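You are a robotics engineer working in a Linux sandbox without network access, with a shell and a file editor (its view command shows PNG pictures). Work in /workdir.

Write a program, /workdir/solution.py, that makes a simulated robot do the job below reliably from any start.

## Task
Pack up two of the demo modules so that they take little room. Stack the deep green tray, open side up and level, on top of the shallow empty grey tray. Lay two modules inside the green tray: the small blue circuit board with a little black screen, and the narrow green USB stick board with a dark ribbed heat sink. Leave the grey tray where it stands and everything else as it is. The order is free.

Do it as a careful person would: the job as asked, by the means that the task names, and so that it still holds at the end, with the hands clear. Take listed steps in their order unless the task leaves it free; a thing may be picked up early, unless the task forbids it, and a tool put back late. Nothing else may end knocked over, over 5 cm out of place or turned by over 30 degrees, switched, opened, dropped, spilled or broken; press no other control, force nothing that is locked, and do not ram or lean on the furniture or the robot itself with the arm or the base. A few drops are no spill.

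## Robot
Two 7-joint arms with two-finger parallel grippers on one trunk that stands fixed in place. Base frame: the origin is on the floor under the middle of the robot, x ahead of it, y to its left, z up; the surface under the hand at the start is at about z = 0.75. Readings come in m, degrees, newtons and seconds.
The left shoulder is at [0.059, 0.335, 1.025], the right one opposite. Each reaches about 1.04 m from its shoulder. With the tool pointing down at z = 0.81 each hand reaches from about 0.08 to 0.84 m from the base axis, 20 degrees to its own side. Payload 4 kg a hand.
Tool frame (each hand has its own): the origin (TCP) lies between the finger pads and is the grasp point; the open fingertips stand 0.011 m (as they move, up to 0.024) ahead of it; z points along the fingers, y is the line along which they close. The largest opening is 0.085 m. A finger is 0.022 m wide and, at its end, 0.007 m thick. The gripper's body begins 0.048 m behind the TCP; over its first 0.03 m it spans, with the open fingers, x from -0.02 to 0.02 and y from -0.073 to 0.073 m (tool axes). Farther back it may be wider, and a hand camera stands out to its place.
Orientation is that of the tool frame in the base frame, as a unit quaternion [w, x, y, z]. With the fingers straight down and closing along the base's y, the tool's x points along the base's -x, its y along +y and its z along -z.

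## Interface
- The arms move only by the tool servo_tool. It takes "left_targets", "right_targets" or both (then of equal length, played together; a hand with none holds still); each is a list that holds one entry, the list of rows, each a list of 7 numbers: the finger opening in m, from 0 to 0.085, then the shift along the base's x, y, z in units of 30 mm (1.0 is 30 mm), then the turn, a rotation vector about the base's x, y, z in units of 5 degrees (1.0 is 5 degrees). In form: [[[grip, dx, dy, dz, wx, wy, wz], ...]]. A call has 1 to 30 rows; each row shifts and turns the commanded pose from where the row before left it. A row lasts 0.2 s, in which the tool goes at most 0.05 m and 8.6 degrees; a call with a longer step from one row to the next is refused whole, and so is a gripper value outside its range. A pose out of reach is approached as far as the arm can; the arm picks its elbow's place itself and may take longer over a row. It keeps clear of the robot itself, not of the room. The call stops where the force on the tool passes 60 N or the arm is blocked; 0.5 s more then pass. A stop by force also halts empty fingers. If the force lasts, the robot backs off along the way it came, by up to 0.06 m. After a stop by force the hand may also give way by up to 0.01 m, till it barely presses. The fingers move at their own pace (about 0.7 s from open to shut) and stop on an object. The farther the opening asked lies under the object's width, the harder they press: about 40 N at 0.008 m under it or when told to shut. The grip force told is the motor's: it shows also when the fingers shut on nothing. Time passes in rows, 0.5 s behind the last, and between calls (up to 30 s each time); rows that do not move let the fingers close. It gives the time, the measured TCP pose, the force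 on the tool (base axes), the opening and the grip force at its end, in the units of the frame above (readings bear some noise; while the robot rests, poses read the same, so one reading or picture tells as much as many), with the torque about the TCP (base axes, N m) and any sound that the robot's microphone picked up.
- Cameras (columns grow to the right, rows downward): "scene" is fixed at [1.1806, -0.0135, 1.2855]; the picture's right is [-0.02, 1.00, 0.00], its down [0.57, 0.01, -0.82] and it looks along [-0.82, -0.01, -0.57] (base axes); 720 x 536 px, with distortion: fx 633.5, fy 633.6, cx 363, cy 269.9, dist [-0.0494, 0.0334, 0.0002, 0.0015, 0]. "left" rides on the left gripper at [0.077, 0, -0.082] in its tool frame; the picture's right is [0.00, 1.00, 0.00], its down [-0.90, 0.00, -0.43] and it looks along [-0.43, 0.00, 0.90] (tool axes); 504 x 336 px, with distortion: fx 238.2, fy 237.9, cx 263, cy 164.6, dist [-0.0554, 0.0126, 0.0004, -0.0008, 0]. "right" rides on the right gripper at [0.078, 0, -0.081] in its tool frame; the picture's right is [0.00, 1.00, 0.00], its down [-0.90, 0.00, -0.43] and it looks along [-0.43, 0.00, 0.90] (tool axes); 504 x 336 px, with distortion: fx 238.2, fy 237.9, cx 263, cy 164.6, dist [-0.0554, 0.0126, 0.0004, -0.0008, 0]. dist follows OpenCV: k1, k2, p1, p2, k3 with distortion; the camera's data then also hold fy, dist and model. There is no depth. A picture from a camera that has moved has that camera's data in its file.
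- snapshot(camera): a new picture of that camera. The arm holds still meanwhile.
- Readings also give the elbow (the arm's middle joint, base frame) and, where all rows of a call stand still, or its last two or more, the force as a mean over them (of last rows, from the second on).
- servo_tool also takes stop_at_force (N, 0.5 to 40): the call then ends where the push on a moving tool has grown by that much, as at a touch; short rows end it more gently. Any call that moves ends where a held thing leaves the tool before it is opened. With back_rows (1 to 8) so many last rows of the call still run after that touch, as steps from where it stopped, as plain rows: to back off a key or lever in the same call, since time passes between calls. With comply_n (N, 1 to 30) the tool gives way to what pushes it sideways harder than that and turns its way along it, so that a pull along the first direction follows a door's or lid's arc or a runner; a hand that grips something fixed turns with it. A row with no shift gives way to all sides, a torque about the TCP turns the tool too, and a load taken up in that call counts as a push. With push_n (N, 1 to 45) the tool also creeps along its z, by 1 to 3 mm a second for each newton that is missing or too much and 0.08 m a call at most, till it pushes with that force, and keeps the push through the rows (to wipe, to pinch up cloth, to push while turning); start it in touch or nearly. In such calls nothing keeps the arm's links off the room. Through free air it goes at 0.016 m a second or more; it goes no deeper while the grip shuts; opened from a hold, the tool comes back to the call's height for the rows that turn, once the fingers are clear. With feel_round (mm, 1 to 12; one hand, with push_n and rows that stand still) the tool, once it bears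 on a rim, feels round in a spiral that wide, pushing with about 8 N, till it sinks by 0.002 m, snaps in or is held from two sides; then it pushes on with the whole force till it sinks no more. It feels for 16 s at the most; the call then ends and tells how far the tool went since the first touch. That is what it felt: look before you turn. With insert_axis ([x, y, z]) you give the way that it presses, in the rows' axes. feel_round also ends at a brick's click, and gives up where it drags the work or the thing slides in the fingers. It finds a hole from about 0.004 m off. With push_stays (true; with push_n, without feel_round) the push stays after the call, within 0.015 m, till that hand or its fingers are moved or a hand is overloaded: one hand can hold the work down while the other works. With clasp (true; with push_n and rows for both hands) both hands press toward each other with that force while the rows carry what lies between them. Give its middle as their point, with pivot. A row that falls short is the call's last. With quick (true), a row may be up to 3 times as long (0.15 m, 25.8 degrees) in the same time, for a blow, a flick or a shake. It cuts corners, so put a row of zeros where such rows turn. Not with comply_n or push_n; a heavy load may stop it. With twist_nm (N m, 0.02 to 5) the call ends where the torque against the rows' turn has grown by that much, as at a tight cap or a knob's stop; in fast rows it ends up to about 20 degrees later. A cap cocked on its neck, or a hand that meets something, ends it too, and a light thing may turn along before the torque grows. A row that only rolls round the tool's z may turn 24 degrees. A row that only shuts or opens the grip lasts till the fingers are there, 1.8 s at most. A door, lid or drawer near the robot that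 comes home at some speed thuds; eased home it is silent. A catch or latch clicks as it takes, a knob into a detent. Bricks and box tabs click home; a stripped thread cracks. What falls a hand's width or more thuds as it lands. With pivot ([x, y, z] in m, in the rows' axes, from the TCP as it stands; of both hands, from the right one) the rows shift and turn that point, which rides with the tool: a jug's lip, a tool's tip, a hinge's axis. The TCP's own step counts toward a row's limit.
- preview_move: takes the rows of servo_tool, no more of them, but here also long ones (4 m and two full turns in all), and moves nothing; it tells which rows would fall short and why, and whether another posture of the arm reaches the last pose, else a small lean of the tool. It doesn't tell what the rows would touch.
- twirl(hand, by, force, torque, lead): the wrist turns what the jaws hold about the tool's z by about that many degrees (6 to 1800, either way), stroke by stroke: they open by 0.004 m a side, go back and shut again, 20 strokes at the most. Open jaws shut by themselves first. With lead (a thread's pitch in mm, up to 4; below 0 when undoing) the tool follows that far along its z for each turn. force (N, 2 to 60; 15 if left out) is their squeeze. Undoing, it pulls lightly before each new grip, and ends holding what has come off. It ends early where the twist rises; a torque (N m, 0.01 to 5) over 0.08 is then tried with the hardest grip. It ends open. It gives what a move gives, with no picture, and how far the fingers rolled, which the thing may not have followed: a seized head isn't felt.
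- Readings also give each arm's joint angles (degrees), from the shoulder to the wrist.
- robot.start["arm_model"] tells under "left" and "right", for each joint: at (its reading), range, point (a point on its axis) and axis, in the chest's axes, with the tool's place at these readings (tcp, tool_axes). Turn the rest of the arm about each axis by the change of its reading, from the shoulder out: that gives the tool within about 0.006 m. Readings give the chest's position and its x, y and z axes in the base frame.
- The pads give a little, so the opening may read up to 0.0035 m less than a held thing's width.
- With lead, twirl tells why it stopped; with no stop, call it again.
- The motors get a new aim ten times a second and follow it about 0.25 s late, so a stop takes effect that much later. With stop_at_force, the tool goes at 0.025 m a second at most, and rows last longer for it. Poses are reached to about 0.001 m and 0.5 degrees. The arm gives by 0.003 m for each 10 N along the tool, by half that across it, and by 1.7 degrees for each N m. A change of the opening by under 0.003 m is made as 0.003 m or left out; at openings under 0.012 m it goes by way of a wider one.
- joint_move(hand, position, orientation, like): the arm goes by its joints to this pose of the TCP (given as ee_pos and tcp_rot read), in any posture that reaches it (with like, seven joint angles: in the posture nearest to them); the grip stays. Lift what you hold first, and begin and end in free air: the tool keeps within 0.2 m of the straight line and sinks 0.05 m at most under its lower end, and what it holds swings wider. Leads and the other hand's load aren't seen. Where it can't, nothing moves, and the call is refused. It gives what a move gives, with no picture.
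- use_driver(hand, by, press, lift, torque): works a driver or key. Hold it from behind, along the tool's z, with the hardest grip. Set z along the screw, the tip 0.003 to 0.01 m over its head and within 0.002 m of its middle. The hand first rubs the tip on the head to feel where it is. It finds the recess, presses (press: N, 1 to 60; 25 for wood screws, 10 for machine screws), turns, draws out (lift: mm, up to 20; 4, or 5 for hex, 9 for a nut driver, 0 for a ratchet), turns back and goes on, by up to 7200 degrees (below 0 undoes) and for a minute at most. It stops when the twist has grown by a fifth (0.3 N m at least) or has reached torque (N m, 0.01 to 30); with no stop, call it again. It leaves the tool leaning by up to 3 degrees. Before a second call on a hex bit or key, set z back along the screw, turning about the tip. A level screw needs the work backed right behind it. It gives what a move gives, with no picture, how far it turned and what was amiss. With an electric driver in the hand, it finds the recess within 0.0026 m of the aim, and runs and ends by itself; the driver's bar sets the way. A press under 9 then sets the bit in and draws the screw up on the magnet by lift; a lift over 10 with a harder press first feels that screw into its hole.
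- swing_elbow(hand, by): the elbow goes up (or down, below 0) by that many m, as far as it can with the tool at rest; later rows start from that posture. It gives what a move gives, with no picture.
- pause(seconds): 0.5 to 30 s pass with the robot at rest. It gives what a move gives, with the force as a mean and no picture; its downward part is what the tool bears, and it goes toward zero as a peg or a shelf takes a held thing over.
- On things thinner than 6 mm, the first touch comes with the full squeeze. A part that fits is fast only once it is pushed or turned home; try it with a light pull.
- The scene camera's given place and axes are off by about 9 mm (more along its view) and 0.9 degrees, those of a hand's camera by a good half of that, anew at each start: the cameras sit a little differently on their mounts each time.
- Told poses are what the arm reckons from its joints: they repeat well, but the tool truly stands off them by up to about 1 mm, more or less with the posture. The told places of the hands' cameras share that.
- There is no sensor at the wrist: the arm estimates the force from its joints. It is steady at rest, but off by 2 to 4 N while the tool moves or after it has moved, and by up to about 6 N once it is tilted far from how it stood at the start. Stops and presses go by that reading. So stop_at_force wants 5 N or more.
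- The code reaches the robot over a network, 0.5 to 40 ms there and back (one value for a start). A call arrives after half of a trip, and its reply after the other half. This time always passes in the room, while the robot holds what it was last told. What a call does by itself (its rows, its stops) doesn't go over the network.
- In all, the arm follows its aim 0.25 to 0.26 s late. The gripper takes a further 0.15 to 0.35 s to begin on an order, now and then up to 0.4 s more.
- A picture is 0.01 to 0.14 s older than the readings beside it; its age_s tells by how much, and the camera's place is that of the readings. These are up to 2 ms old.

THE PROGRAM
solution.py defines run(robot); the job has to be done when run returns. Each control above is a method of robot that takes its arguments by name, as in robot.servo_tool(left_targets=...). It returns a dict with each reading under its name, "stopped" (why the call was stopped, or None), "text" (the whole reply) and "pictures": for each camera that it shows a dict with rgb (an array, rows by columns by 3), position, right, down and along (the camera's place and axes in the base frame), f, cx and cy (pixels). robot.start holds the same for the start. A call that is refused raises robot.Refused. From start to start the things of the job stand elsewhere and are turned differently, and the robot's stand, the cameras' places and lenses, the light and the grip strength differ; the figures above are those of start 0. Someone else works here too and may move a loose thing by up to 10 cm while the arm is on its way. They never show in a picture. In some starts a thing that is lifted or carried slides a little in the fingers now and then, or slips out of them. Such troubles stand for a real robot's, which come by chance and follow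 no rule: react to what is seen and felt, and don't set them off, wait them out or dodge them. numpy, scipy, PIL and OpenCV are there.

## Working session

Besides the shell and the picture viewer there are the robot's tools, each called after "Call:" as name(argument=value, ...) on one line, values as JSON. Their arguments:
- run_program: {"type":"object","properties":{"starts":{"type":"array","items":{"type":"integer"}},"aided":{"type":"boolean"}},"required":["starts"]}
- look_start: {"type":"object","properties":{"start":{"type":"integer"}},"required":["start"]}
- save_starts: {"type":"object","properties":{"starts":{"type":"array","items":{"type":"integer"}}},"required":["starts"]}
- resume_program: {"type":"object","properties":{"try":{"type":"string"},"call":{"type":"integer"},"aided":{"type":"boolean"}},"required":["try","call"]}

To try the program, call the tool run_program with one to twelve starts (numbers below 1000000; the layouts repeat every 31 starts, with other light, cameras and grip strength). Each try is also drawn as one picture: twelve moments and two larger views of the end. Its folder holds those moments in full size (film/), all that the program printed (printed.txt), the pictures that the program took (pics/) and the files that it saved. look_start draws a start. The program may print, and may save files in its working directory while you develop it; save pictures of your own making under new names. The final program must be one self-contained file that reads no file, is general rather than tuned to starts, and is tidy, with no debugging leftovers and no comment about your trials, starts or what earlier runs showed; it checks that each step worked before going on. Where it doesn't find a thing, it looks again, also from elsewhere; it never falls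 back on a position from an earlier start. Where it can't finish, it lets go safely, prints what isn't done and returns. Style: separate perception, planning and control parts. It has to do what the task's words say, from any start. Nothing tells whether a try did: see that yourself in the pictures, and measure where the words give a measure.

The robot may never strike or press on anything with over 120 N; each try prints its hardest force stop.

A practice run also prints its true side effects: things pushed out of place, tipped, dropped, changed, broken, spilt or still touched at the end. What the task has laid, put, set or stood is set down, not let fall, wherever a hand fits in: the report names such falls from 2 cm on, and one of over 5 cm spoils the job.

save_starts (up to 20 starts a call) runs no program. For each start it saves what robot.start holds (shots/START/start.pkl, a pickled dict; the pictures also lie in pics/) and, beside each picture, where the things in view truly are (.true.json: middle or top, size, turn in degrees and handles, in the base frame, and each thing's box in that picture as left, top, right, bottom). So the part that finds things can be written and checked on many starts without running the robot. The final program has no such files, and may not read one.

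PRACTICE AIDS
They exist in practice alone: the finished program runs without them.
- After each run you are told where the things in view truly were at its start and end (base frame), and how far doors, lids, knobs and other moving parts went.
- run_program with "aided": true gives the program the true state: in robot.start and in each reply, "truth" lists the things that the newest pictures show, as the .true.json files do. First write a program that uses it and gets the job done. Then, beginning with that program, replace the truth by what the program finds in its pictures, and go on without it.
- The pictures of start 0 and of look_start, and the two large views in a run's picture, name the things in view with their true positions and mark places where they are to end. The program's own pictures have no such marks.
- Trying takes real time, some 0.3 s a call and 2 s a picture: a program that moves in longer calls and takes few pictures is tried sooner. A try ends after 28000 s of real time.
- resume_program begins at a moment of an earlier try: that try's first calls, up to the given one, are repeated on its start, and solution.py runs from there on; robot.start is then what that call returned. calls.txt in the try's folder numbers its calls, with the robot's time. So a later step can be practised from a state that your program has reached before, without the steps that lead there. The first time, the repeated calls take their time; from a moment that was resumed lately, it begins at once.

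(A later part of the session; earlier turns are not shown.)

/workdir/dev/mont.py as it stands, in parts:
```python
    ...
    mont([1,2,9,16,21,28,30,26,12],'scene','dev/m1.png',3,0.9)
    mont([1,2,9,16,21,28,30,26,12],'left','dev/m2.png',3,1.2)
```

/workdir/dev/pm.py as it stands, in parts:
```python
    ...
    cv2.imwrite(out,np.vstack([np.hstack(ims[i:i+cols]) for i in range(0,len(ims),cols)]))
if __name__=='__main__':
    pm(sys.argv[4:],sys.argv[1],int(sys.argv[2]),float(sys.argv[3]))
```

Call:
run_program(starts=[31,32,33,40,47,48,52,56,59,61], aided=true)

```text
start 31: the program ran to its end; ended at 49 s after 34 calls; force stops 0; side effects: none; picture: runs/007_start31/film.png
truly, at the start (base frame, m): green dice tray middle [0.593, 0.003, 0.764], turned -175.0 degrees; grey plate tray middle [0.524, -0.145, 0.756], turned -90.0 degrees; blue signer board middle [0.765, -0.095, 0.759], turned -98.0 degrees; green dice tray top [0.593, 0.003, 0.752], turned -85.0 degrees; green stick miner middle [0.619, 0.158, 0.758], turned 0.0 degrees; round power plug middle [0.809, -0.285, 0.755], turned 90.0 degrees; black touchscreen wallet middle [0.816, -0.187, 0.756], turned -169.0 degrees; orange opening pick middle [0.827, -0.154, 0.751], turned 176.0 degrees; laminated guide board middle [0.807, 0.28, 0.752], turned 180.0 degrees; chip card reader middle [0.8, -0.566, 0.771], turned 180.0 degrees; clear usb dongle middle [0.858, -0.127, 0.755], turned 68.0 degrees; handwritten note card middle [0.895, -0.179, 0.751], turned -176.0 degrees; round power lead middle [0.922, -0.331, 0.753]
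truly, at the end (base frame, m): green dice tray middle [0.593, 0.003, 0.764], turned -175.0 degrees; grey plate tray middle [0.524, -0.145, 0.756], turned -90.0 degrees; blue signer board middle [0.765, -0.095, 0.759], turned -98.0 degrees; green dice tray top [0.593, 0.003, 0.752], turned -85.0 degrees; green stick miner middle [0.619, 0.158, 0.758], turned 0.0 degrees
truly, parts that move: cased miner fan turns from 0 (shut) to 360 (open) degrees: 0 at the start, 0 to 0 on the way, 0 at the end; touchscreen wallet side button slides from 0 (shut) to 0 (open) mm: -0 at the start, -0 to -0 on the way, -0 at the end; signer select button slides from 0 (shut) to 0 (open) mm: -0 at the start, -0 to -0 on the way, -0 at the end
grey right 16.9 [6.6, 41.5, -24.7, 91.8, 20.8, 51.4, -35.6] [0.3361, -0.304, 1.342]
green left 26.4 [28.4, 53.3, -7.2, 59.9, 6.5, 67.0, -25.5] [0.359, 0.1741, 1.277]
stick left 31.5 [10.7, 49.1, -12.4, 71.4, 10.6, 60.6, 3.0] [0.373, 0.276, 1.301]
board right 45.2 [14.3, 65.2, -20.0, 35.8, 22.1, 71.3, -23.0] [0.4311, -0.2411, 1.203]

start 32: the program ran to its end; ended at 45 s after 34 calls; force stops 0; side effects: none; picture: runs/007_start32/film.png
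truly, at the start (base frame, m): green dice tray middle [0.642, -0.027, 0.764], turned 55.0 degrees; grey plate tray middle [0.602, -0.355, 0.756], turned -21.0 degrees; blue signer board middle [0.866, -0.063, 0.759], turned 16.0 degrees; green dice tray top [0.642, -0.027, 0.752], turned 145.0 degrees; green stick miner middle [0.669, 0.158, 0.758], turned 0.0 degrees; laminated guide board middle [0.857, 0.28, 0.752], turned 180.0 degrees
truly, at the end (base frame, m): green dice tray middle [0.642, -0.027, 0.764], turned 55.0 degrees; grey plate tray middle [0.602, -0.355, 0.756], turned -21.0 degrees; blue signer board middle [0.866, -0.063, 0.759], turned 16.0 degrees; green dice tray top [0.642, -0.027, 0.752], turned 145.0 degrees; green stick miner middle [0.669, 0.158, 0.758], turned 0.0 degrees
truly, parts that move: cased miner fan turns from 0 (shut) to 360 (open) degrees: 0 at the start, 0 to 0 on the way, 0 at the end; touchscreen wallet side button slides from 0 (shut) to 0 (open) mm: -0 at the start, -0 to -0 on the way, -0 at the end; centre punch tip slides from 0 (shut) to 12 (open) mm: -0 at the start, -0 to -0 on the way, -0 at the end; wallet on key slides from 0 (shut) to 1 (open) mm: -0 at the start, -0 to -0 on the way, -0 at the end; wallet ok key slides from 0 (shut) to 1 (open) mm: -0 at the start, -0 to -0 on the way, -0 at the end; wallet down key slides from 0 (shut) to 1 (open) mm: -0 at the start, -0 to -0 on the way, -0 at the end; signer select button slides from 0 (shut) to 0 (open) mm: -0 at the start, -0 to -0 on the way, -0 at the end; cased miner page button slides from 0 (shut) to 1 (open) mm: -0 at the start, -0 to -0 on the way, -0 at the end
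grey right 14.8 [-14.9, 45.5, -21.4, 82.5, 18.4, 55.3, -9.5] [0.347, -0.412, 1.3221]
green right 19.3 [20.1, 59.7, -20.6, 48.9, 18.4, 73.9, -26.0] [0.4022, -0.211, 1.2389]
stick left 27.8 [13.0, 55.0, -6.2, 57.5, 5.5, 67.8, -24.0] [0.3969, 0.258, 1.267]
board right 41.0 [9.4, 67.3, -24.2, 40.0, 22.0, 45.6, 2.0] [0.443, -0.2731, 1.189]

start 33: the program ran to its end; ended at 41 s after 33 calls; force stops 0; side effects: none; picture: runs/007_start33/film.png
truly, at the start (base frame, m): green dice tray middle [0.571, -0.083, 0.764], turned 27.0 degrees; grey plate tray middle [0.58, -0.326, 0.756], turned 165.0 degrees; blue signer board middle [0.838, 0.097, 0.759], turned -76.0 degrees; green dice tray top [0.571, -0.083, 0.752], turned 117.0 degrees; green stick miner middle [0.669, 0.258, 0.758], turned 0.0 degrees; round power plug middle [0.86, -0.185, 0.755], turned 90.0 degrees; black touchscreen wallet middle [0.866, -0.087, 0.756], turned -169.0 degrees
truly, at the end (base frame, m): green dice tray middle [0.571, -0.083, 0.764], turned 27.0 degrees; grey plate tray middle [0.58, -0.326, 0.756], turned 165.0 degrees; blue signer board middle [0.838, 0.097, 0.759], turned -76.0 degrees; green dice tray top [0.571, -0.083, 0.752], turned 117.0 degrees; green stick miner middle [0.669, 0.258, 0.758], turned 0.0 degrees; spray bottle middle [0.56, -0.725, 0.885], turned -90.0 degrees
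truly, parts that move: cased miner fan turns from 0 (shut) to 360 (open) degrees: 0 at the start, 0 to 0 on the way, 0 at the end; wallet on key slides from 0 (shut) to 1 (open) mm: -0 at the start, -0 to -0 on the way, -0 at the end; wallet ok key slides from 0 (shut) to 1 (open) mm: -0 at the start, -0 to -0 on the way, -0 at the end; wallet f key slides from 0 (shut) to 1 (open) mm: -0 at the start, -0 to -0 on the way, -0 at the end; cased miner reset button slides from 0 (shut) to 1 (open) mm: -0 at the start, -0 to -0 on the way, -0 at the end; touchscreen wallet side button slides from 0 (shut) to 0 (open) mm: -0 at the start, -0 to -0 on the way, -0 at the end; cased miner page button slides from 0 (shut) to 1 (open) mm: -0 at the start, -0 to -0 on the way, -0 at the end; signer select button slides from 0 (shut) to 0 (open) mm: -0 at the start, -0 to -0 on the way, -0 at the end
grey right 15.6 [-4.2, 41.2, -7.7, 88.2, 6.6, 50.9, -24.1] [0.3359, -0.356, 1.3421]
green right 20.1 [17.4, 46.9, -15.7, 75.8, 13.3, 59.1, -16.2] [0.3538, -0.2439, 1.3128]
stick left 28.9 [-2.8, 53.8, -20.8, 63.3, 18.3, 66.0, -7.0] [0.397, 0.352, 1.2749]
board left 37.0 [9.7, 69.9, -24.4, 28.8, 20.6, 63.9, 7.4] [0.4501, 0.2701, 1.1721]

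start 40: the program ran to its end; ended at 44 s after 33 calls; force stops 0; side effects: none; picture: runs/007_start40/film.png
truly, at the start (base frame, m): green dice tray middle [0.689, -0.037, 0.764], turned -30.0 degrees; grey plate tray middle [0.687, -0.46, 0.756], turned 9.0 degrees; blue signer board middle [0.895, 0.012, 0.759], turned -151.0 degrees; green dice tray top [0.689, -0.037, 0.752], turned 60.0 degrees; green stick miner middle [0.719, 0.158, 0.758], turned 0.0 degrees
truly, at the end (base frame, m): green dice tray middle [0.689, -0.037, 0.764], turned -30.0 degrees; grey plate tray middle [0.687, -0.46, 0.756], turned 9.0 degrees; blue signer board middle [0.895, 0.012, 0.759], turned -151.0 degrees; green dice tray top [0.689, -0.037, 0.752], turned 60.0 degrees; green stick miner middle [0.722, 0.224, 0.758], turned 3.0 degrees; spray bottle trigger middle [0.61, -0.788, 0.975], turned to -0.0 degrees (shut 0.0, open 20.0)
truly, parts that move: spray bottle trigger turns from 0 (shut) to 20 (open) degrees: -0 at the start, -0 to -0 on the way, -0 at the end; touchscreen wallet side button slides from 0 (shut) to 0 (open) mm: -0 at the start, -0 to -0 on the way, -0 at the end; cased miner fan turns from 0 (shut) to 360 (open) degrees: 0 at the start, 0 to 0 on the way, 0 at the end
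grey right 15.4 [-20.4, 58.2, -22.3, 54.8, 20.2, 70.3, -13.0] [0.392, -0.4589, 1.248]
green right 20.6 [17.7, 68.6, -32.5, 31.8, 30.3, 84.0, 10.7] [0.4339, -0.2181, 1.1812]
stick left 30.0 [13.1, 62.8, -4.4, 40.3, 4.2, 77.0, 10.3] [0.425, 0.2501, 1.2181]
MOVED board look green stick miner [0.72, 0.16, 0.759] 0.0 [0.722, 0.224, 0.758] 3.0
board left 39.1 [9.6, 71.7, -19.8, 35.0, -1.1, 38.9, 32.2] [0.4542, 0.269, 1.159]

start 47: the program ran to its end; ended at 43 s after 33 calls; force stops 0; side effects: none; picture: runs/007_start47/film.png
truly, at the start (base frame, m): green dice tray middle [0.588, -0.058, 0.764], turned 120.0 degrees; grey plate tray middle [0.659, -0.309, 0.756], turned -108.0 degrees; blue signer board middle [0.924, 0.179, 0.759], turned -63.0 degrees; green dice tray top [0.588, -0.058, 0.752], turned -150.0 degrees; green stick miner middle [0.619, 0.158, 0.758], turned 0.0 degrees; laminated guide board middle [0.807, 0.28, 0.752], turned 180.0 degrees; round power plug middle [0.81, -0.285, 0.755], turned 90.0 degrees; black touchscreen wallet middle [0.816, -0.187, 0.756], turned -169.0 degrees; orange opening pick middle [0.827, -0.154, 0.751], turned 176.0 degrees
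truly, at the end (base frame, m): green dice tray middle [0.588, -0.058, 0.764], turned 120.0 degrees; grey plate tray middle [0.659, -0.309, 0.756], turned -108.0 degrees; blue signer board middle [0.924, 0.179, 0.759], turned -63.0 degrees; green dice tray top [0.588, -0.058, 0.752], turned -150.0 degrees; green stick miner middle [0.562, 0.127, 0.758], turned -19.0 degrees; spray bottle trigger middle [0.51, -0.788, 0.975], turned to -0.0 degrees (shut 0.0, open 20.0)
truly, parts that move: spray bottle trigger turns from 0 (shut) to 20 (open) degrees: -0 at the start, -0 to -0 on the way, -0 at the end; wallet down key slides from 0 (shut) to 1 (open) mm: -0 at the start, -0 to -0 on the way, -0 at the end; touchscreen wallet side button slides from 0 (shut) to 0 (open) mm: -0 at the start, -0 to -0 on the way, -0 at the end; cased miner fan turns from 0 (shut) to 360 (open) degrees: 0 at the start, 0 to 0 on the way, 0 at the end; wallet on key slides from 0 (shut) to 1 (open) mm: -0 at the start, -0 to -0 on the way, -0 at the end; wallet ok key slides from 0 (shut) to 1 (open) mm: -0 at the start, -0 to -0 on the way, -0 at the end; centre punch tip slides from 0 (shut) to 12 (open) mm: -0 at the start, -0 to -0 on the way, -0 at the end; bare miner board fan turns from 0 (shut) to 360 (open) degrees: 0 at the start, 0 to 0 on the way, 0 at the end
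grey right 15.2 [-8.2, 52.5, -21.6, 67.6, 19.0, 63.4, 10.3] [0.3881, -0.3831, 1.2831]
green right 20.7 [16.2, 51.6, -23.2, 68.4, 20.0, 63.9, -6.3] [0.377, -0.2441, 1.2879]
MOVED stick near green stick miner [0.619, 0.158, 0.758] 0.0 [0.562, 0.127, 0.758] -19.0
stick left 30.7 [11.5, 48.9, -11.0, 71.8, 9.6, 60.2, -30.5] [0.371, 0.272, 1.3031]
board left 39.1 [0.9, 69.9, -21.0, 36.0, 12.0, 41.9, 14.2] [0.4543, 0.3288, 1.171]

start 48: the program ran to its end; ended at 41 s after 33 calls; force stops 0; side effects: none; picture: runs/007_start48/film.png
truly, at the start (base frame, m): green dice tray middle [0.575, 0.047, 0.764], turned 175.0 degrees; grey plate tray middle [0.566, -0.168, 0.756], turned -45.0 degrees; blue signer board middle [0.933, 0.2, 0.759], turned 169.0 degrees; green dice tray top [0.575, 0.047, 0.752], turned -95.0 degrees; green stick miner middle [0.669, 0.208, 0.758], turned 0.0 degrees; laminated guide board middle [0.857, 0.33, 0.752], turned 180.0 degrees
truly, at the end (base frame, m): green dice tray middle [0.575, 0.047, 0.764], turned 175.0 degrees; grey plate tray middle [0.566, -0.168, 0.756], turned -45.0 degrees; blue signer board middle [0.933, 0.2, 0.759], turned 169.0 degrees; green dice tray top [0.575, 0.047, 0.752], turned -95.0 degrees; green stick miner middle [0.669, 0.208, 0.758], turned 0.0 degrees; spray bottle middle [0.56, -0.775, 0.885], turned -90.0 degrees
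truly, parts that move: cased miner fan turns from 0 (shut) to 360 (open) degrees: 0 at the start, 0 to 0 on the way, 0 at the end; centre punch tip slides from 0 (shut) to 12 (open) mm: -0 at the start, -0 to -0 on the way, -0 at the end; bare miner board fan turns from 0 (shut) to 360 (open) degrees: 0 at the start, 0 to 0 on the way, 0 at the end; signer select button slides from 0 (shut) to 0 (open) mm: -0 at the start, -0 to -0 on the way, -0 at the end; cased miner reset button slides from 0 (shut) to 1 (open) mm: -0 at the start, -0 to -0 on the way, -0 at the end
grey right 15.7 [12.5, 42.6, -8.8, 84.9, 7.3, 53.1, 17.8] [0.339, -0.2739, 1.3351]
green left 25.1 [20.5, 49.4, -16.8, 70.8, 14.7, 61.7, 0.8] [0.36, 0.2238, 1.3]
stick left 28.9 [4.7, 53.9, -15.0, 61.7, 13.3, 66.0, 12.5] [0.398, 0.3081, 1.2739]
board left 36.6 [5.6, 68.4, -9.7, 37.5, 11.3, 39.5, -3.2] [0.45, 0.298, 1.181]

start 52: the program ran to its end; ended at 43 s after 33 calls; force stops 0; side effects: none; picture: runs/007_start52/film.png
truly, at the start (base frame, m): green dice tray middle [0.704, 0.021, 0.764], turned -134.0 degrees; grey plate tray middle [0.755, -0.302, 0.756], turned 113.0 degrees; blue signer board middle [0.902, 0.128, 0.759], turned 81.0 degrees; green dice tray top [0.704, 0.021, 0.752], turned -44.0 degrees; green stick miner middle [0.719, 0.258, 0.758], turned 0.0 degrees; round power plug middle [0.909, -0.185, 0.755], turned 90.0 degrees
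truly, at the end (base frame, m): green dice tray middle [0.704, 0.021, 0.764], turned -134.0 degrees; grey plate tray middle [0.755, -0.302, 0.756], turned 113.0 degrees; blue signer board middle [0.902, 0.128, 0.759], turned 81.0 degrees; green dice tray top [0.704, 0.021, 0.752], turned -44.0 degrees; green stick miner middle [0.719, 0.258, 0.758], turned 0.0 degrees; spray bottle middle [0.61, -0.725, 0.885], turned -90.0 degrees
truly, parts that move: signer select button slides from 0 (shut) to 0 (open) mm: -0 at the start, -0 to -0 on the way, -0 at the end; touchscreen wallet side button slides from 0 (shut) to 0 (open) mm: -0 at the start, -0 to -0 on the way, -0 at the end; cased miner fan turns from 0 (shut) to 360 (open) degrees: 0 at the start, 0 to 0 on the way, 0 at the end; cased miner reset button slides from 0 (shut) to 1 (open) mm: -0 at the start, -0 to -0 on the way, -0 at the end; cased miner page button slides from 0 (shut) to 1 (open) mm: -0 at the start, -0 to -0 on the way, -0 at the end
grey right 15.9 [2.5, 66.6, 1.3, 31.8, -1.3, 81.7, -19.3] [0.4462, -0.3189, 1.192]
green left 24.2 [19.0, 66.2, -22.1, 34.8, 18.8, 76.5, 18.7] [0.4252, 0.2099, 1.1969]
stick left 28.4 [3.2, 60.1, -8.1, 46.7, 7.1, 73.5, -7.2] [0.4239, 0.3149, 1.2352]
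board left 38.5 [6.4, 72.3, -17.1, 26.6, 7.1, 53.2, 18.6] [0.4579, 0.2911, 1.154]

start 56: the program ran to its end; ended at 41 s after 33 calls; force stops 0; side effects: none; picture: runs/007_start56/film.png
truly, at the start (base frame, m): green dice tray middle [0.625, -0.003, 0.764], turned 78.0 degrees; grey plate tray middle [0.619, -0.29, 0.756], turned -145.0 degrees; blue signer board middle [0.892, 0.058, 0.759], turned 92.0 degrees; green dice tray top [0.625, -0.003, 0.752], turned 168.0 degrees; green stick miner middle [0.669, 0.208, 0.758], turned 0.0 degrees
truly, at the end (base frame, m): green dice tray middle [0.625, -0.003, 0.764], turned 78.0 degrees; grey plate tray middle [0.619, -0.29, 0.756], turned -145.0 degrees; blue signer board middle [0.892, 0.058, 0.759], turned 92.0 degrees; green dice tray top [0.625, -0.003, 0.752], turned 168.0 degrees; green stick miner middle [0.642, 0.28, 0.758], turned -13.0 degrees; spray bottle middle [0.56, -0.775, 0.885], turned -90.0 degrees
truly, parts that move: touchscreen wallet side button slides from 0 (shut) to 0 (open) mm: -0 at the start, -0 to -0 on the way, -0 at the end; cased miner fan turns from 0 (shut) to 360 (open) degrees: 0 at the start, 0 to 0 on the way, 0 at the end; cased miner reset button slides from 0 (shut) to 1 (open) mm: -0 at the start, -0 to -0 on the way, -0 at the end; cased miner page button slides from 0 (shut) to 1 (open) mm: -0 at the start, -0 to -0 on the way, -0 at the end
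grey right 17.0 [-13.5, 50.2, -33.6, 77.9, 29.3, 60.4, -2.7] [0.371, -0.4109, 1.2969]
green right 21.0 [19.1, 61.0, -31.4, 50.0, 28.1, 75.0, -21.8] [0.4079, -0.216, 1.2319]
MOVED stick near green stick miner [0.669, 0.208, 0.758] 0.0 [0.664, 0.22, 0.759] 0.0
stick left 28.8 [7.1, 53.2, -9.0, 62.0, 7.9, 65.4, -11.7] [0.395, 0.2939, 1.2769]
MOVED board look green stick miner [0.664, 0.22, 0.759] 0.0 [0.642, 0.28, 0.758] -13.0
board left 36.5 [13.3, 72.2, -15.4, 26.5, 11.7, 52.2, 6.2] [0.4511, 0.2431, 1.1549]

start 59: the program ran to its end; ended at 45 s after 33 calls; force stops 0; side effects: none; picture: runs/007_start59/film.png
truly, at the start (base frame, m): green dice tray middle [0.717, 0.04, 0.764], turned 84.0 degrees; grey plate tray middle [0.642, -0.247, 0.756], turned -127.0 degrees; blue signer board middle [0.973, 0.238, 0.759], turned -71.0 degrees; green dice tray top [0.717, 0.04, 0.752], turned 174.0 degrees; green stick miner middle [0.669, 0.208, 0.758], turned 0.0 degrees
truly, at the end (base frame, m): green dice tray middle [0.717, 0.04, 0.764], turned 84.0 degrees; grey plate tray middle [0.642, -0.247, 0.756], turned -127.0 degrees; blue signer board middle [0.973, 0.238, 0.759], turned -71.0 degrees; green dice tray top [0.717, 0.04, 0.752], turned 174.0 degrees; green stick miner middle [0.669, 0.208, 0.758], turned 0.0 degrees; spray bottle middle [0.56, -0.775, 0.885], turned -90.0 degrees
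truly, parts that move: wallet down key slides from 0 (shut) to 1 (open) mm: -0 at the start, -0 to -0 on the way, -0 at the end; wallet ok key slides from 0 (shut) to 1 (open) mm: -0 at the start, -0 to -0 on the way, -0 at the end; wallet on key slides from 0 (shut) to 1 (open) mm: -0 at the start, -0 to -0 on the way, -0 at the end; wallet up key slides from 0 (shut) to 1 (open) mm: -0 at the start, -0 to -0 on the way, -0 at the end; cased miner fan turns from 0 (shut) to 360 (open) degrees: 0 at the start, 0 to 0 on the way, 0 at the end; bare miner board fan turns from 0 (shut) to 360 (open) degrees: 0 at the start, 0 to 0 on the way, 0 at the end; signer select button slides from 0 (shut) to 0 (open) mm: -0 at the start, -0 to -0 on the way, -0 at the end
grey right 17.4 [-5.0, 51.8, -26.4, 70.6, 23.1, 62.8, 9.5] [0.387, -0.3649, 1.287]
green left 27.3 [20.6, 65.0, -12.5, 35.1, 12.1, 75.6, -10.3] [0.4179, 0.201, 1.2041]
stick left 31.8 [2.6, 54.4, -19.4, 61.6, 17.0, 66.4, 12.1] [0.401, 0.32, 1.2719]
board left 41.2 [-0.4, 73.5, -17.0, 29.6, 10.9, 38.3, 9.2] [0.463, 0.3379, 1.146]

start 61: the program ran to its end; ended at 44 s after 32 calls; force stops 0; side effects: none; picture: runs/007_start61/film.png
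truly, at the start (base frame, m): green dice tray middle [0.578, 0.316, 0.764], turned 84.0 degrees; grey plate tray middle [0.827, 0.14, 0.756], turned -172.0 degrees; blue signer board middle [0.721, 0.663, 0.759], turned -123.0 degrees; green dice tray top [0.578, 0.316, 0.752], turned 174.0 degrees; green stick miner middle [0.397, 0.621, 0.758], turned 45.0 degrees; laminated guide board middle [0.443, 0.84, 0.752], turned -135.0 degrees
truly, at the end (base frame, m): green dice tray middle [0.578, 0.316, 0.764], turned 84.0 degrees; grey plate tray middle [0.827, 0.14, 0.756], turned -172.0 degrees; blue signer board middle [0.721, 0.663, 0.759], turned -123.0 degrees; green dice tray top [0.578, 0.316, 0.752], turned 174.0 degrees; green stick miner middle [0.397, 0.621, 0.758], turned 45.0 degrees
truly, parts that move: cased miner fan turns from 0 (shut) to 360 (open) degrees: 0 at the start, 0 to 0 on the way, 0 at the end; cased miner page button slides from 0 (shut) to 1 (open) mm: -0 at the start, -0 to -0 on the way, -0 at the end; touchscreen wallet side button slides from 0 (shut) to 0 (open) mm: -0 at the start, -0 to -0 on the way, -0 at the end; cased miner reset button slides from 0 (shut) to 1 (open) mm: -0 at the start, -0 to -0 on the way, -0 at the end; wallet on key slides from 0 (shut) to 1 (open) mm: -0 at the start, -0 to -0 on the way, -0 at the end; signer select button slides from 0 (shut) to 0 (open) mm: -0 at the start, -0 to -0 on the way, -0 at the end
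grey left 17.9 [16.1, 70.2, 4.1, 25.7, -0.2, 69.6, -13.9] [0.4421, 0.2252, 1.1671]
green left 23.3 [-2.9, 40.5, -6.8, 87.7, 5.4, 52.1, 21.5] [0.332, 0.3489, 1.3449]
stick left 29.6 [-34.5, 33.4, 9.3, 103.5, -7.4, 43.8, 13.7] [0.248, 0.4662, 1.3761]
board left 40.5 [-21.4, 64.2, 14.6, 36.5, -10.5, 70.7, -16.6] [0.411, 0.4741, 1.2069]
```

```bash
cd /workdir; mkdir -p data; for d in runs/007_start*; do cp $d/log.pkl data/c${d##*start}.pkl; done
cat > dev/t_fing.py <<'E'
import pickle,numpy as np,cv2,sys
sys.path.insert(0,'dev'); from pm import pm
from scipy.spatial.transform import Rotation as Rot
def R_of(q): return Rot.from_quat([q[1],q[2],q[3],q[0]]).as_matrix()
ims=[]
for s,cam in [(31,'left'),(33,'right'),(47,'left'),(59,'right')]:
    L=[e for e in pickle.load(open(f'data/c{s}.pkl','rb')) if e['cam']==cam and e['read'][cam+'_opening']>0.084]
    comp=np.max([e['pic']['rgb'] for e in L],0)
    e=L[0]; p=e['pic']; R=R_of(e['read'][cam+'_tcp_rot']); t=np.array(e['read'][cam+'_ee_pos'])
    for e2 in L[:3]:
        R2=R_of(e2['read'][cam+'_tcp_rot']); print(s,cam,(R2.T@(e2['pic']['position']-e2['read'][cam+'_ee_pos'])).round(4),(R2.T@e2['pic']['along']).round(4),(R2.T@e2['pic']['right']).round(4),p['f'],p['fy'],p['cx'],p['cy'],p['dist'])
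    C=np.array([p['right'],p['down'],p['along']]); K=np.array([[p['f'],0,p['cx']],[0,p['fy'],p['cy']],[0,0,1]])
    im=cv2.resize(cv2.cvtColor((255*(comp/255)**0.6).astype(np.uint8),cv2.COLOR_RGB2BGR),None,fx=3,fy=3,interpolation=cv2.INTER_CUBIC)
    for sg in (-1,1):
        P=np.array([[x,sg*y,z] for x in(-.011,.011) for y in (.0426,.0496) for z in (.011,-.0265)])
        Q=(P@R.T+t-p['position'])@C.T
        uv=cv2.projectPoints(Q,np.zeros(3),np.zeros(3),K,p['dist'])[0][:,0]
        for i in range(8):
            for b in (1,2,4):
                if i&b: cv2.line(im,tuple(((uv[i]+.5)*3).astype(int)),tuple(((uv[i^b]+.5)*3).astype(int)),(0,0,255),1)
    ims.append(im[540:,100:1450])
pm(ims,'dev/m1.png',1,1.0)
E
python3 dev/t_fing.py
```

```text
31 left [ 0.0762 -0.0001 -0.0818] [-4.287e-01 -3.000e-04  9.035e-01] [4.e-04 1.e+00 6.e-04] 238.2 237.9 263.0 164.6 [-0.0554  0.0126  0.0004 -0.0008  0.    ]
31 left [ 0.0774 -0.0004 -0.0815] [-4.302e-01  8.000e-04  9.028e-01] [ 8.e-04  1.e+00 -5.e-04] 238.2 237.9 263.0 164.6 [-0.0554  0.0126  0.0004 -0.0008  0.    ]
31 left [ 0.0776 -0.0003 -0.0815] [-4.306e-01  6.000e-04  9.026e-01] [0.0015 1.     0.    ] 238.2 237.9 263.0 164.6 [-0.0554  0.0126  0.0004 -0.0008  0.    ]
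33 right [ 0.0774  0.0007 -0.0814] [-0.4319 -0.0011  0.9019] [-1.6e-03  1.0e+00  5.0e-04] 238.2 237.9 263.0 164.6 [-0.0554  0.0126  0.0004 -0.0008  0.    ]
33 right [ 0.0765 -0.0006 -0.0813] [-4.289e-01  3.000e-04  9.033e-01] [-1.200e-03  9.999e-01 -8.000e-04] 238.2 237.9 263.0 164.6 [-0.0554  0.0126  0.0004 -0.0008  0.    ]
33 right [ 0.077  -0.0008 -0.0809] [-0.4308  0.0014  0.9025] [-0.0011  0.9999 -0.0021] 238.2 237.9 263.0 164.6 [-0.0554  0.0126  0.0004 -0.0008  0.    ]
47 left [ 0.0777  0.0007 -0.0817] [-0.4327  0.0018  0.9015] [-2.0e-04  1.0e+00 -2.1e-03] 238.2 237.9 263.0 164.6 [-0.0554  0.0126  0.0004 -0.0008  0.    ]
47 left [ 0.0762 -0.0004 -0.082 ] [-0.4294 -0.0025  0.9031] [3.0e-04 1.0e+00 2.9e-03] 238.2 237.9 263.0 164.6 [-0.0554  0.0126  0.0004 -0.0008  0.    ]
47 left [ 0.0759 -0.0005 -0.0822] [-0.4275 -0.0025  0.9041] [-0.002   1.      0.0018] 238.2 237.9 263.0 164.6 [-0.0554  0.0126  0.0004 -0.0008  0.    ]
59 right [ 0.0777  0.0004 -0.0812] [-4.291e-01  6.000e-04  9.032e-01] [1.6e-03 1.0e+00 2.0e-04] 238.2 237.9 263.0 164.6 [-0.0554  0.0126  0.0004 -0.0008  0.    ]
59 right [ 0.0761 -0.0005 -0.0814] [-0.4307 -0.0011  0.9025] [-2.0e-04  1.0e+00  1.3e-03] 238.2 237.9 263.0 164.6 [-0.0554  0.0126  0.0004 -0.0008  0.    ]
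```

View /workdir/dev/m1.png

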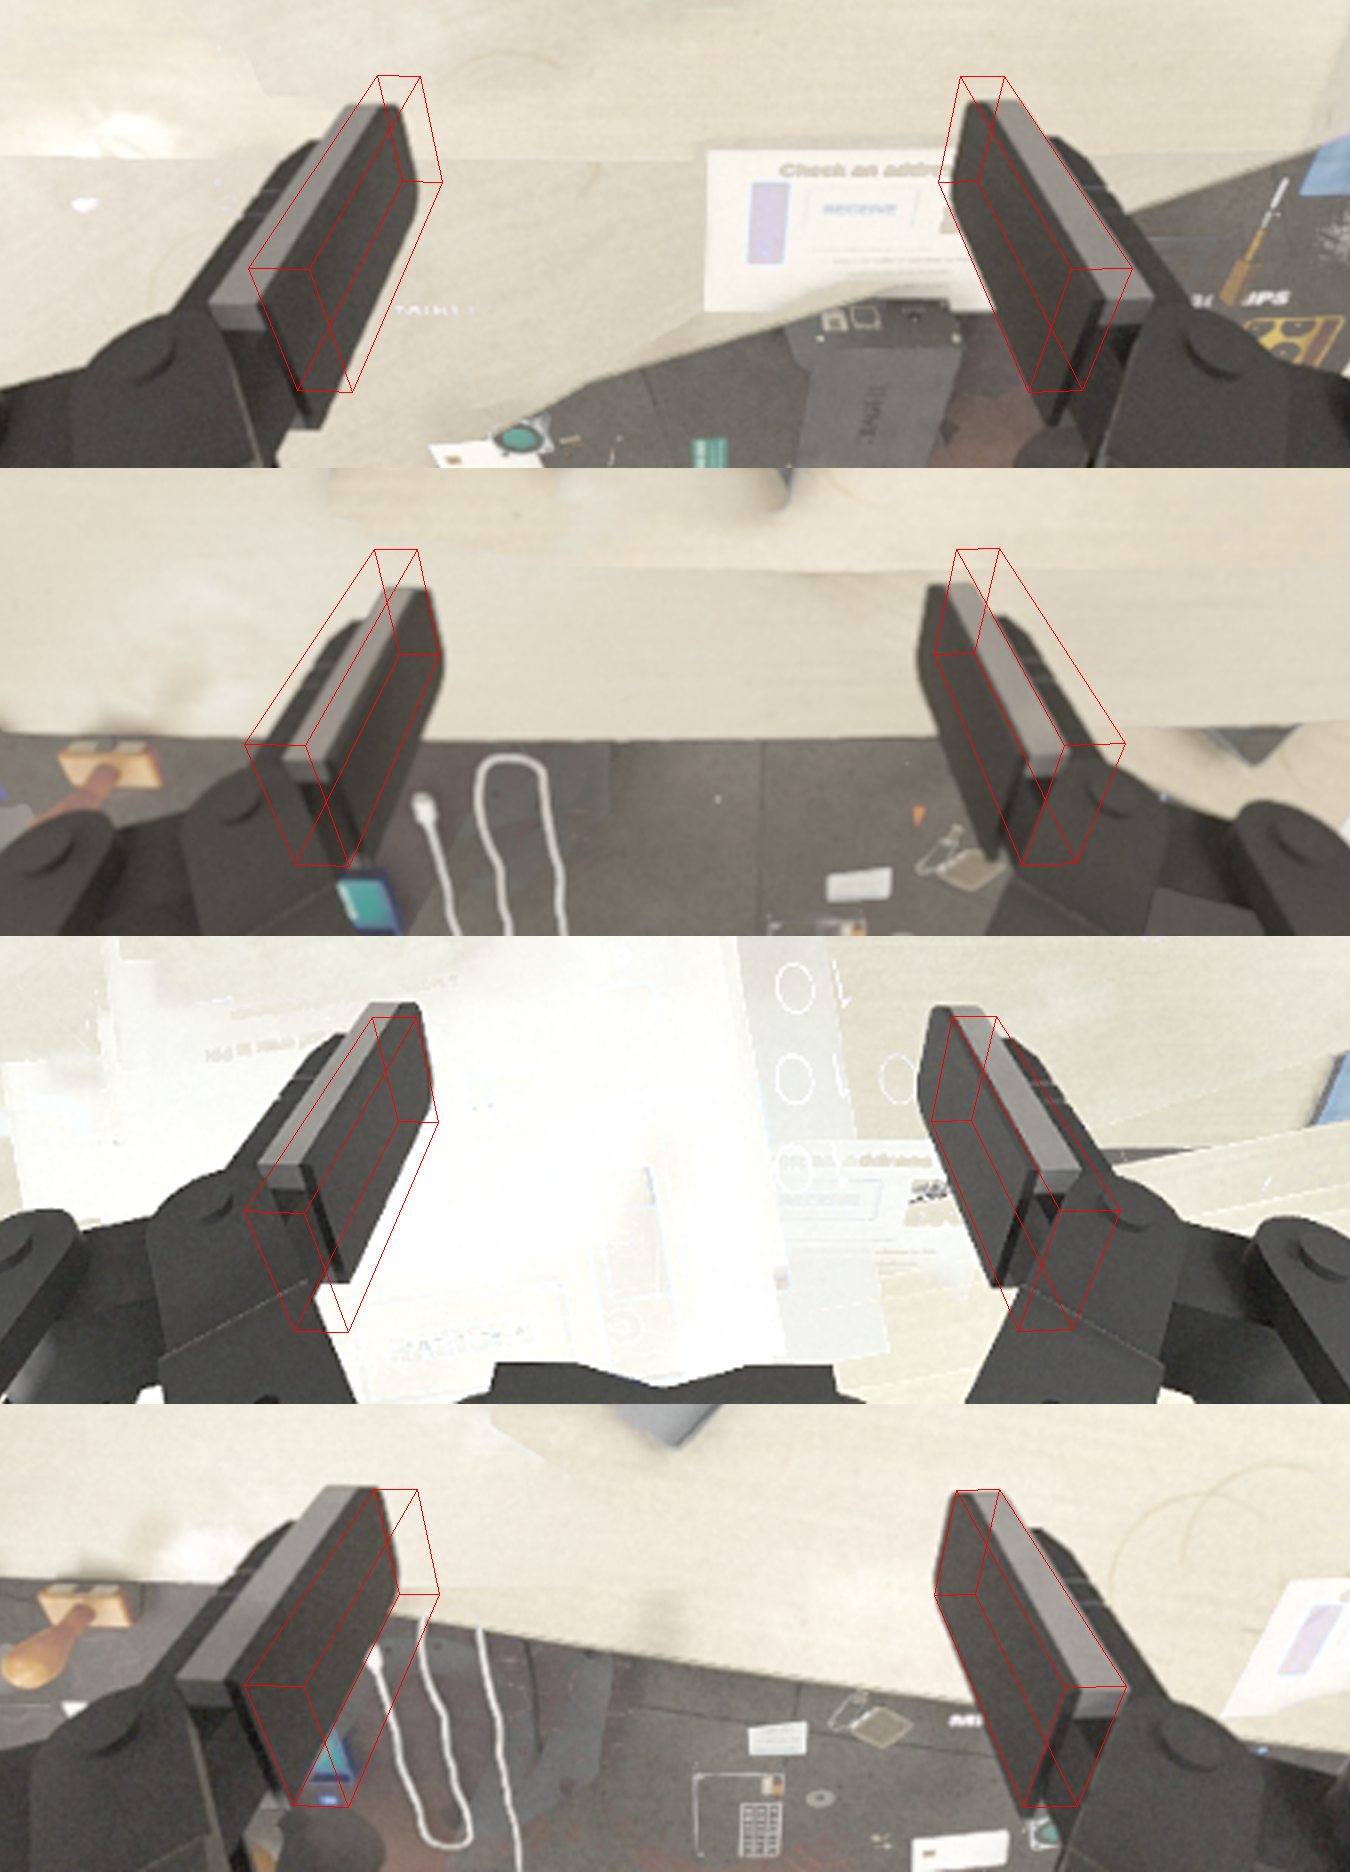

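```bash
cd /workdir; mkdir -p src; cat > src/a_base.py <<'E'
"""Lay the blue board and the USB stick board in the green tray, then stack it on the grey tray.

The file has five parts: known geometry, perception, planning, control and the job itself.
Lengths are in metres, angles in degrees, and poses are 4 x 4 matrices in the base frame.
"""
import itertools
from dataclasses import dataclass, replace

import cv2
import numpy as np
from scipy import ndimage, optimize
from scipy.spatial.transform import Rotation

# ======================================================================================
# Geometry: frames, the hand and the things of the job
# ======================================================================================

TABLE = 0.750
UP = np.array([0.0, 0.0, 1.0])

WIDEST = 0.085
PAD_HALF = 0.011
CAMERA_AT = np.array([0.077, 0.0, -0.0815])
CAMERA_AXES = np.array([[0.0, 1.0, 0.0], [-0.9026, 0.0, -0.4305], [-0.4305, 0.0, 0.9026]])


def wrap(angle, period=360.0):
    return (angle + period / 2) % period - period / 2


def bearing(vector):
    return np.degrees(np.arctan2(vector[1], vector[0]))


def flat(angle):
    """The level unit vector with this bearing."""
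    return np.array([np.cos(np.radians(angle)), np.sin(np.radians(angle)), 0.0])


def turn(vector):
    """The matrix of a rotation vector."""
    return Rotation.from_rotvec(vector, degrees=True).as_matrix()


def frame(origin, axes=np.eye(3)):
    pose = np.eye(4)
    pose[:3, :3], pose[:3, 3] = axes, origin
    return pose


def carry(pose, points):
    """Points given in a pose's frame, expressed in the frame outside it."""
    return np.asarray(points) @ pose[:3, :3].T + pose[:3, 3]


def corners(box):
    """The corners of a box (x0, x1, y0, y1, z0, z1)."""
    return np.array(list(itertools.product(box[0:2], box[2:4], box[4:6])))


def fingertip(opening):
    """How far the fingertips stand ahead of the TCP; the fingers swing on an arc."""
    return np.sqrt(0.0575 ** 2 - (opening / 2 - 0.0057) ** 2) - 0.033


def finger_boxes(opening):
    """Boxes round the fingers and their links, in the tool frame."""
    y, z = opening / 2, fingertip(opening)
    one_side = [(-0.011, 0.011, y, y + 0.008, z - 0.010, z),
                (-0.011, 0.011, y, y + 0.013, z - 0.024, z - 0.010),
                (-0.013, 0.013, y, y + 0.018, z - 0.036, z - 0.024),
                (-0.019, 0.019, y, y + 0.032, z - 0.059, z - 0.036),
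                (-0.020, 0.020, 0.0, max(0.062, y + 0.031), -0.095, min(-0.045, z - 0.059))]
    return one_side + [(a, b, -d, -c, e, f) for a, b, c, d, e, f in one_side]

E
cat > dev/t_cal.py <<'E'
exec(open('src/a_base.py').read())
import pickle,sys,time
sys.path.insert(0,'dev'); from pm import pm
class View:
    """An undistorted picture and the pinhole camera that took it."""

    def __init__(self, picture, mount_error=np.eye(4), opening=None):
        self.lens = np.array([[picture["f"], 0, picture["cx"]],
                              [0, picture.get("fy", picture["f"]), picture["cy"]], [0, 0, 1.0]])
        dist = np.array(picture.get("dist", np.zeros(5)), float)
        self.rgb = cv2.undistort(picture["rgb"], self.lens, dist).astype(np.float32)
        axes = np.column_stack([picture[name] for name in ("right", "down", "along")])
        self.pose = frame(picture["position"], Rotation.from_matrix(axes).as_matrix()) @ mount_error
    def project(self, points):
        local = (np.asarray(points) - self.pose[:3, 3]) @ self.pose[:3, :3]
        return to_pixels(self.lens, local)
def to_pixels(lens, local):
    return local[..., :2] / np.maximum(local[..., 2:], 0.01) * lens[[0, 1], [0, 1]] + lens[:2, 2]
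def sample(image, pixels):
    grid = np.asarray(pixels, np.float32).reshape(-1, np.shape(pixels)[-2], 2)
    values = cv2.remap(image, grid, None, cv2.INTER_LINEAR, borderMode=cv2.BORDER_REPLICATE)
    return values.reshape(np.shape(pixels)[:-1] + image.shape[2:])

def find_mount_error(views):
    brightest = np.max([view.rgb.mean(axis=2) for view in views], axis=0)
    lens = views[0].lens
    y, z = WIDEST / 2, fingertip(WIDEST)
    edges = [((0.0103, y + 0.0015, z - 0.0007), (0.0103, y + 0.0055, z - 0.0007), (0, 0, 1)),
             ((-0.006, y, z), (0.007, y, z), (0, -1, 0)),
             ((-PAD_HALF, y, z - 0.006), (-PAD_HALF, y, z - 0.033), (0, -1, 0))]
    points = np.concatenate([np.linspace(a, b, 12) for a, b, _ in edges])
    outward = np.repeat([out for _, _, out in edges], 12, axis=0)
    points, outward = (np.concatenate([v, v * [1, -1, 1]]) @ CAMERA_AXES.T for v in (points - CAMERA_AT, outward))
    def contrast(errors, reach):
        errors = np.atleast_2d(errors)
        rolls = Rotation.from_rotvec(errors[:, 3:] * UP, degrees=True).as_matrix()
        sides = [sample(brightest, to_pixels(lens, (points + s * reach * outward - errors[:, None, :3] / 1000) @ rolls)) for s in (1, -1)]
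        return ((sides[0] - sides[1]) / (sides[0] + sides[1] + 20))
    grid = np.array(list(itertools.product(range(-14, 15, 2), range(-14, 15, 2), range(-20, 21, 2), [0])), float)
    error = grid[np.argmax(contrast(grid, 0.002).mean(axis=1)-contrast(grid, 0.002).std(axis=1)*0)]
    for reach in (0.0015, 0.0006):
        error = optimize.minimize(lambda e: -contrast(e, reach).mean(), error, method="Nelder-Mead",
                              options={"initial_simplex": error + np.vstack([np.zeros(4), np.eye(4)])*0.7}).x
    return frame(error[:3] / 1000, turn(error[3] * UP)), contrast(error,0.001).reshape(6,12).mean(1), error
if __name__=='__main__':
  import glob
  tops={'board':[],'stick':[],'green':[],'grey':[]}
  for f in sorted(glob.glob('data/c*.pkl')):
    log=pickle.load(open(f,'rb')); M={}
    for cam in ('left','right'):
        L=[View(e['pic']) for e in log if e['cam']==cam and e['read'][cam+'_opening']>0.084]
        t=time.time(); M[cam],c,err=find_mount_error(L); e1=find_mount_error(L[:1])[2]; e2=find_mount_error(L[1:])[2]
        print(f,cam,len(L),err.round(1),(e1-err).round(1),(e2-err).round(1),c.round(2))
    for e in log:
        k=e['tag'].split()[0]
        if e['tag'] in('board near','stick near','green look','grey look'):
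            name={'board':'blue signer board','stick':'green stick miner','green':'green dice tray','grey':'grey plate tray'}[k]
            t=[t for t in e['truth'] if t['name']==name and 'centre' in t][0]
            v=View(e['pic'],M[e['cam']]); h={'board':.0635,'stick':.0555,'green':.078,'grey':.062}[k]+0.7
            hx,hy={'board':(.045,.025),'stick':(.05,.025),'green':(.1,.1),'grey':(.07,.07)}[k]
            X,Y=np.meshgrid(np.linspace(-hx,hx,int(hx/hy*200) if hx>hy else 360),np.linspace(hy,-hy,200 if hx>hy else 360))
            P=carry(frame([*t['centre'][:2],h],turn(UP*(t['yaw']+(90 if k=='stick' else 0)))),np.dstack([X,Y,0*X]))
            im=cv2.remap(v.rgb,v.project(P).astype(np.float32),None,cv2.INTER_CUBIC).clip(0,255).astype(np.uint8)[...,::-1].copy()
            tops[k].append(im)
  a=[cv2.resize(i,(360,200)) for i in tops['board']+tops['stick']]; pm(a,'dev/m1.png',5); pm(tops['green'][:5]+tops['grey'][:5],'dev/m2.png',5)
  cv2.imwrite('dev/m1.png',np.vstack([cv2.imread('dev/m1.png'),cv2.imread('dev/m2.png')]))
E
python3 dev/t_cal.py
```

```text
data/c31.pkl left 3 [ 1.1 -0.8  7.5  0.2] [-0.1 -0.6 -0.4  0.1] [ 0.  -0.3 -0.2 -0.3] [0.28 0.64 0.43 0.23 0.63 0.63]
data/c31.pkl right 7 [-3.8  3.5 13.2 -0.5] [ 0.2 -0.3 -0.5 -0.2] [-0.1  0.  -0.1 -0. ] [0.36 0.61 0.64 0.4  0.63 0.35]
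data/c32.pkl left 2 [-2.7 -3.9 -2.2 -0.6] [ 0.1 -0.5 -0.4  0.3] [ 0.  -0.2 -0.4 -0.2] [0.32 0.58 0.41 0.22 0.56 0.59]
data/c32.pkl right 8 [0.4 5.6 0.7 0.6] [-0.1 -0.4 -0.1 -0.2] [-0.  -0.1 -0.1  0. ] [0.24 0.58 0.63 0.29 0.63 0.4 ]
data/c33.pkl left 7 [ 5.  -1.9  4.8 -0.2] [ 0.2 -0.3 -0.2  0.2] [0. 0. 0. 0.] [0.36 0.57 0.66 0.32 0.64 0.63]
data/c33.pkl right 3 [ 2.1 -6.5 -7.2  0.4] [-0.1 -0.4 -0.1 -0.1] [-1.   1.1 -0.5 -1.3] [0.24 0.59 0.38 0.28 0.64 0.32]
data/c40.pkl left 7 [-1.6  0.8  7.7 -0.6] [-0.1  0.9 -0.2 -0. ] [-0.  -0.3 -0.3 -0.2] [0.27 0.6  0.6  0.13 0.58 0.6 ]
data/c40.pkl right 3 [ 1.7 -2.4  5.6  0. ] [-7.7 16.6 11.8  0.7] [ 0.  -0.   0.   0.1] [0.41 0.63 0.64 0.35 0.65 0.51]
data/c47.pkl left 7 [ 2.4  2.3 -4.  -0.3] [-0.1 -0.3 -0.2  0. ] [-0.  0.  0. -0.] [0.33 0.57 0.6  0.35 0.66 0.69]
data/c47.pkl right 3 [ 0.2 -1.  -4.7 -0. ] [-0.1 -0.8 -0.8 -0.5] [-0.  -0.  -0.1 -0. ] [0.35 0.62 0.67 0.38 0.61 0.61]
data/c48.pkl left 8 [ 2.2 -3.8 -6.   0.4] [-1.3  1.1 -1.6 -1.3] [ 0.3  0.7 -0.2  0.3] [0.2  0.53 0.62 0.33 0.63 0.66]
data/c48.pkl right 2 [ 3.4  1.6  3.4 -0.1] [ 0.4  0.4 -0.1  0.8] [-1.7 -1.3 -5.   0.1] [0.22 0.56 0.29 0.29 0.61 0.34]
data/c52.pkl left 8 [-3.2 -4.1  1.1 -0.1] [-1.7 -1.3 -4.1 -0.1] [-0.  -0.2 -0.1 -0.1] [0.21 0.59 0.64 0.26 0.57 0.62]
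data/c52.pkl right 2 [ 0.8 -1.  -7.2  0.1] [ 0.2 -0.6 -1.2 -0.2] [-0.  0.  0. -0.] [0.26 0.58 0.63 0.36 0.59 0.59]
data/c56.pkl left 7 [-2.  -5.8  7.9  0.6] [ -4.7  -2.3 -10.1  -1. ] [-0.2 -0.1  0.1 -0.2] [0.25 0.63 0.66 0.29 0.62 0.61]
data/c56.pkl right 3 [-5.7  1.2  2.7 -0.4] [-0.1 -0.5 -0.1 -0. ] [-0.1 -0.4 -0.4  0.2] [0.26 0.61 0.61 0.31 0.63 0.29]
data/c59.pkl left 8 [-0.3 -1.2 -2.3 -0.3] [ -7.   -3.4 -18.4  -1.1] [ 0. -0. -0.  0.] [0.26 0.56 0.61 0.28 0.59 0.64]
data/c59.pkl right 2 [ 3.4  1.6  7.9 -0.6] [ 1.4  0.8 -1.8  1.5] [ 0.  -0.  -0.1  0. ] [0.35 0.62 0.49 0.35 0.65 0.32]
data/c61.pkl left 9 [-1.2 -3.1  7.8  1.2] [10.1 12.9  7.6 -1.5] [-0.1 -0.1  0.  -0.1] [0.18 0.63 0.66 0.32 0.63 0.69]Traceback (most recent call last):
  File "/workdir/dev/t_cal.py", line 52, in <module>
    t=time.time(); M[cam],c,err=find_mount_error(L); e1=find_mount_error(L[:1])[2]; e2=find_mount_error(L[1:])[2]
                                                                                       ~~~~~~~~~~~~~~~~^^^^^^^
  File "/workdir/dev/t_cal.py", line 25, in find_mount_error
    brightest = np.max([view.rgb.mean(axis=2) for view in views], axis=0)
    return _wrapreduction(a, np.maximum, 'max', axis, None, out,
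                          keepdims=keepdims, initial=initial, where=where)
    return ufunc.reduce(obj, axis, dtype, out, **passkwargs)
           ~~~~~~~~~~~~^^^^^^^^^^^^^^^^^^^^^^^^^^^^^^^^^^^^^
ValueError: zero-size array to reduction operation maximum which has no identity
```

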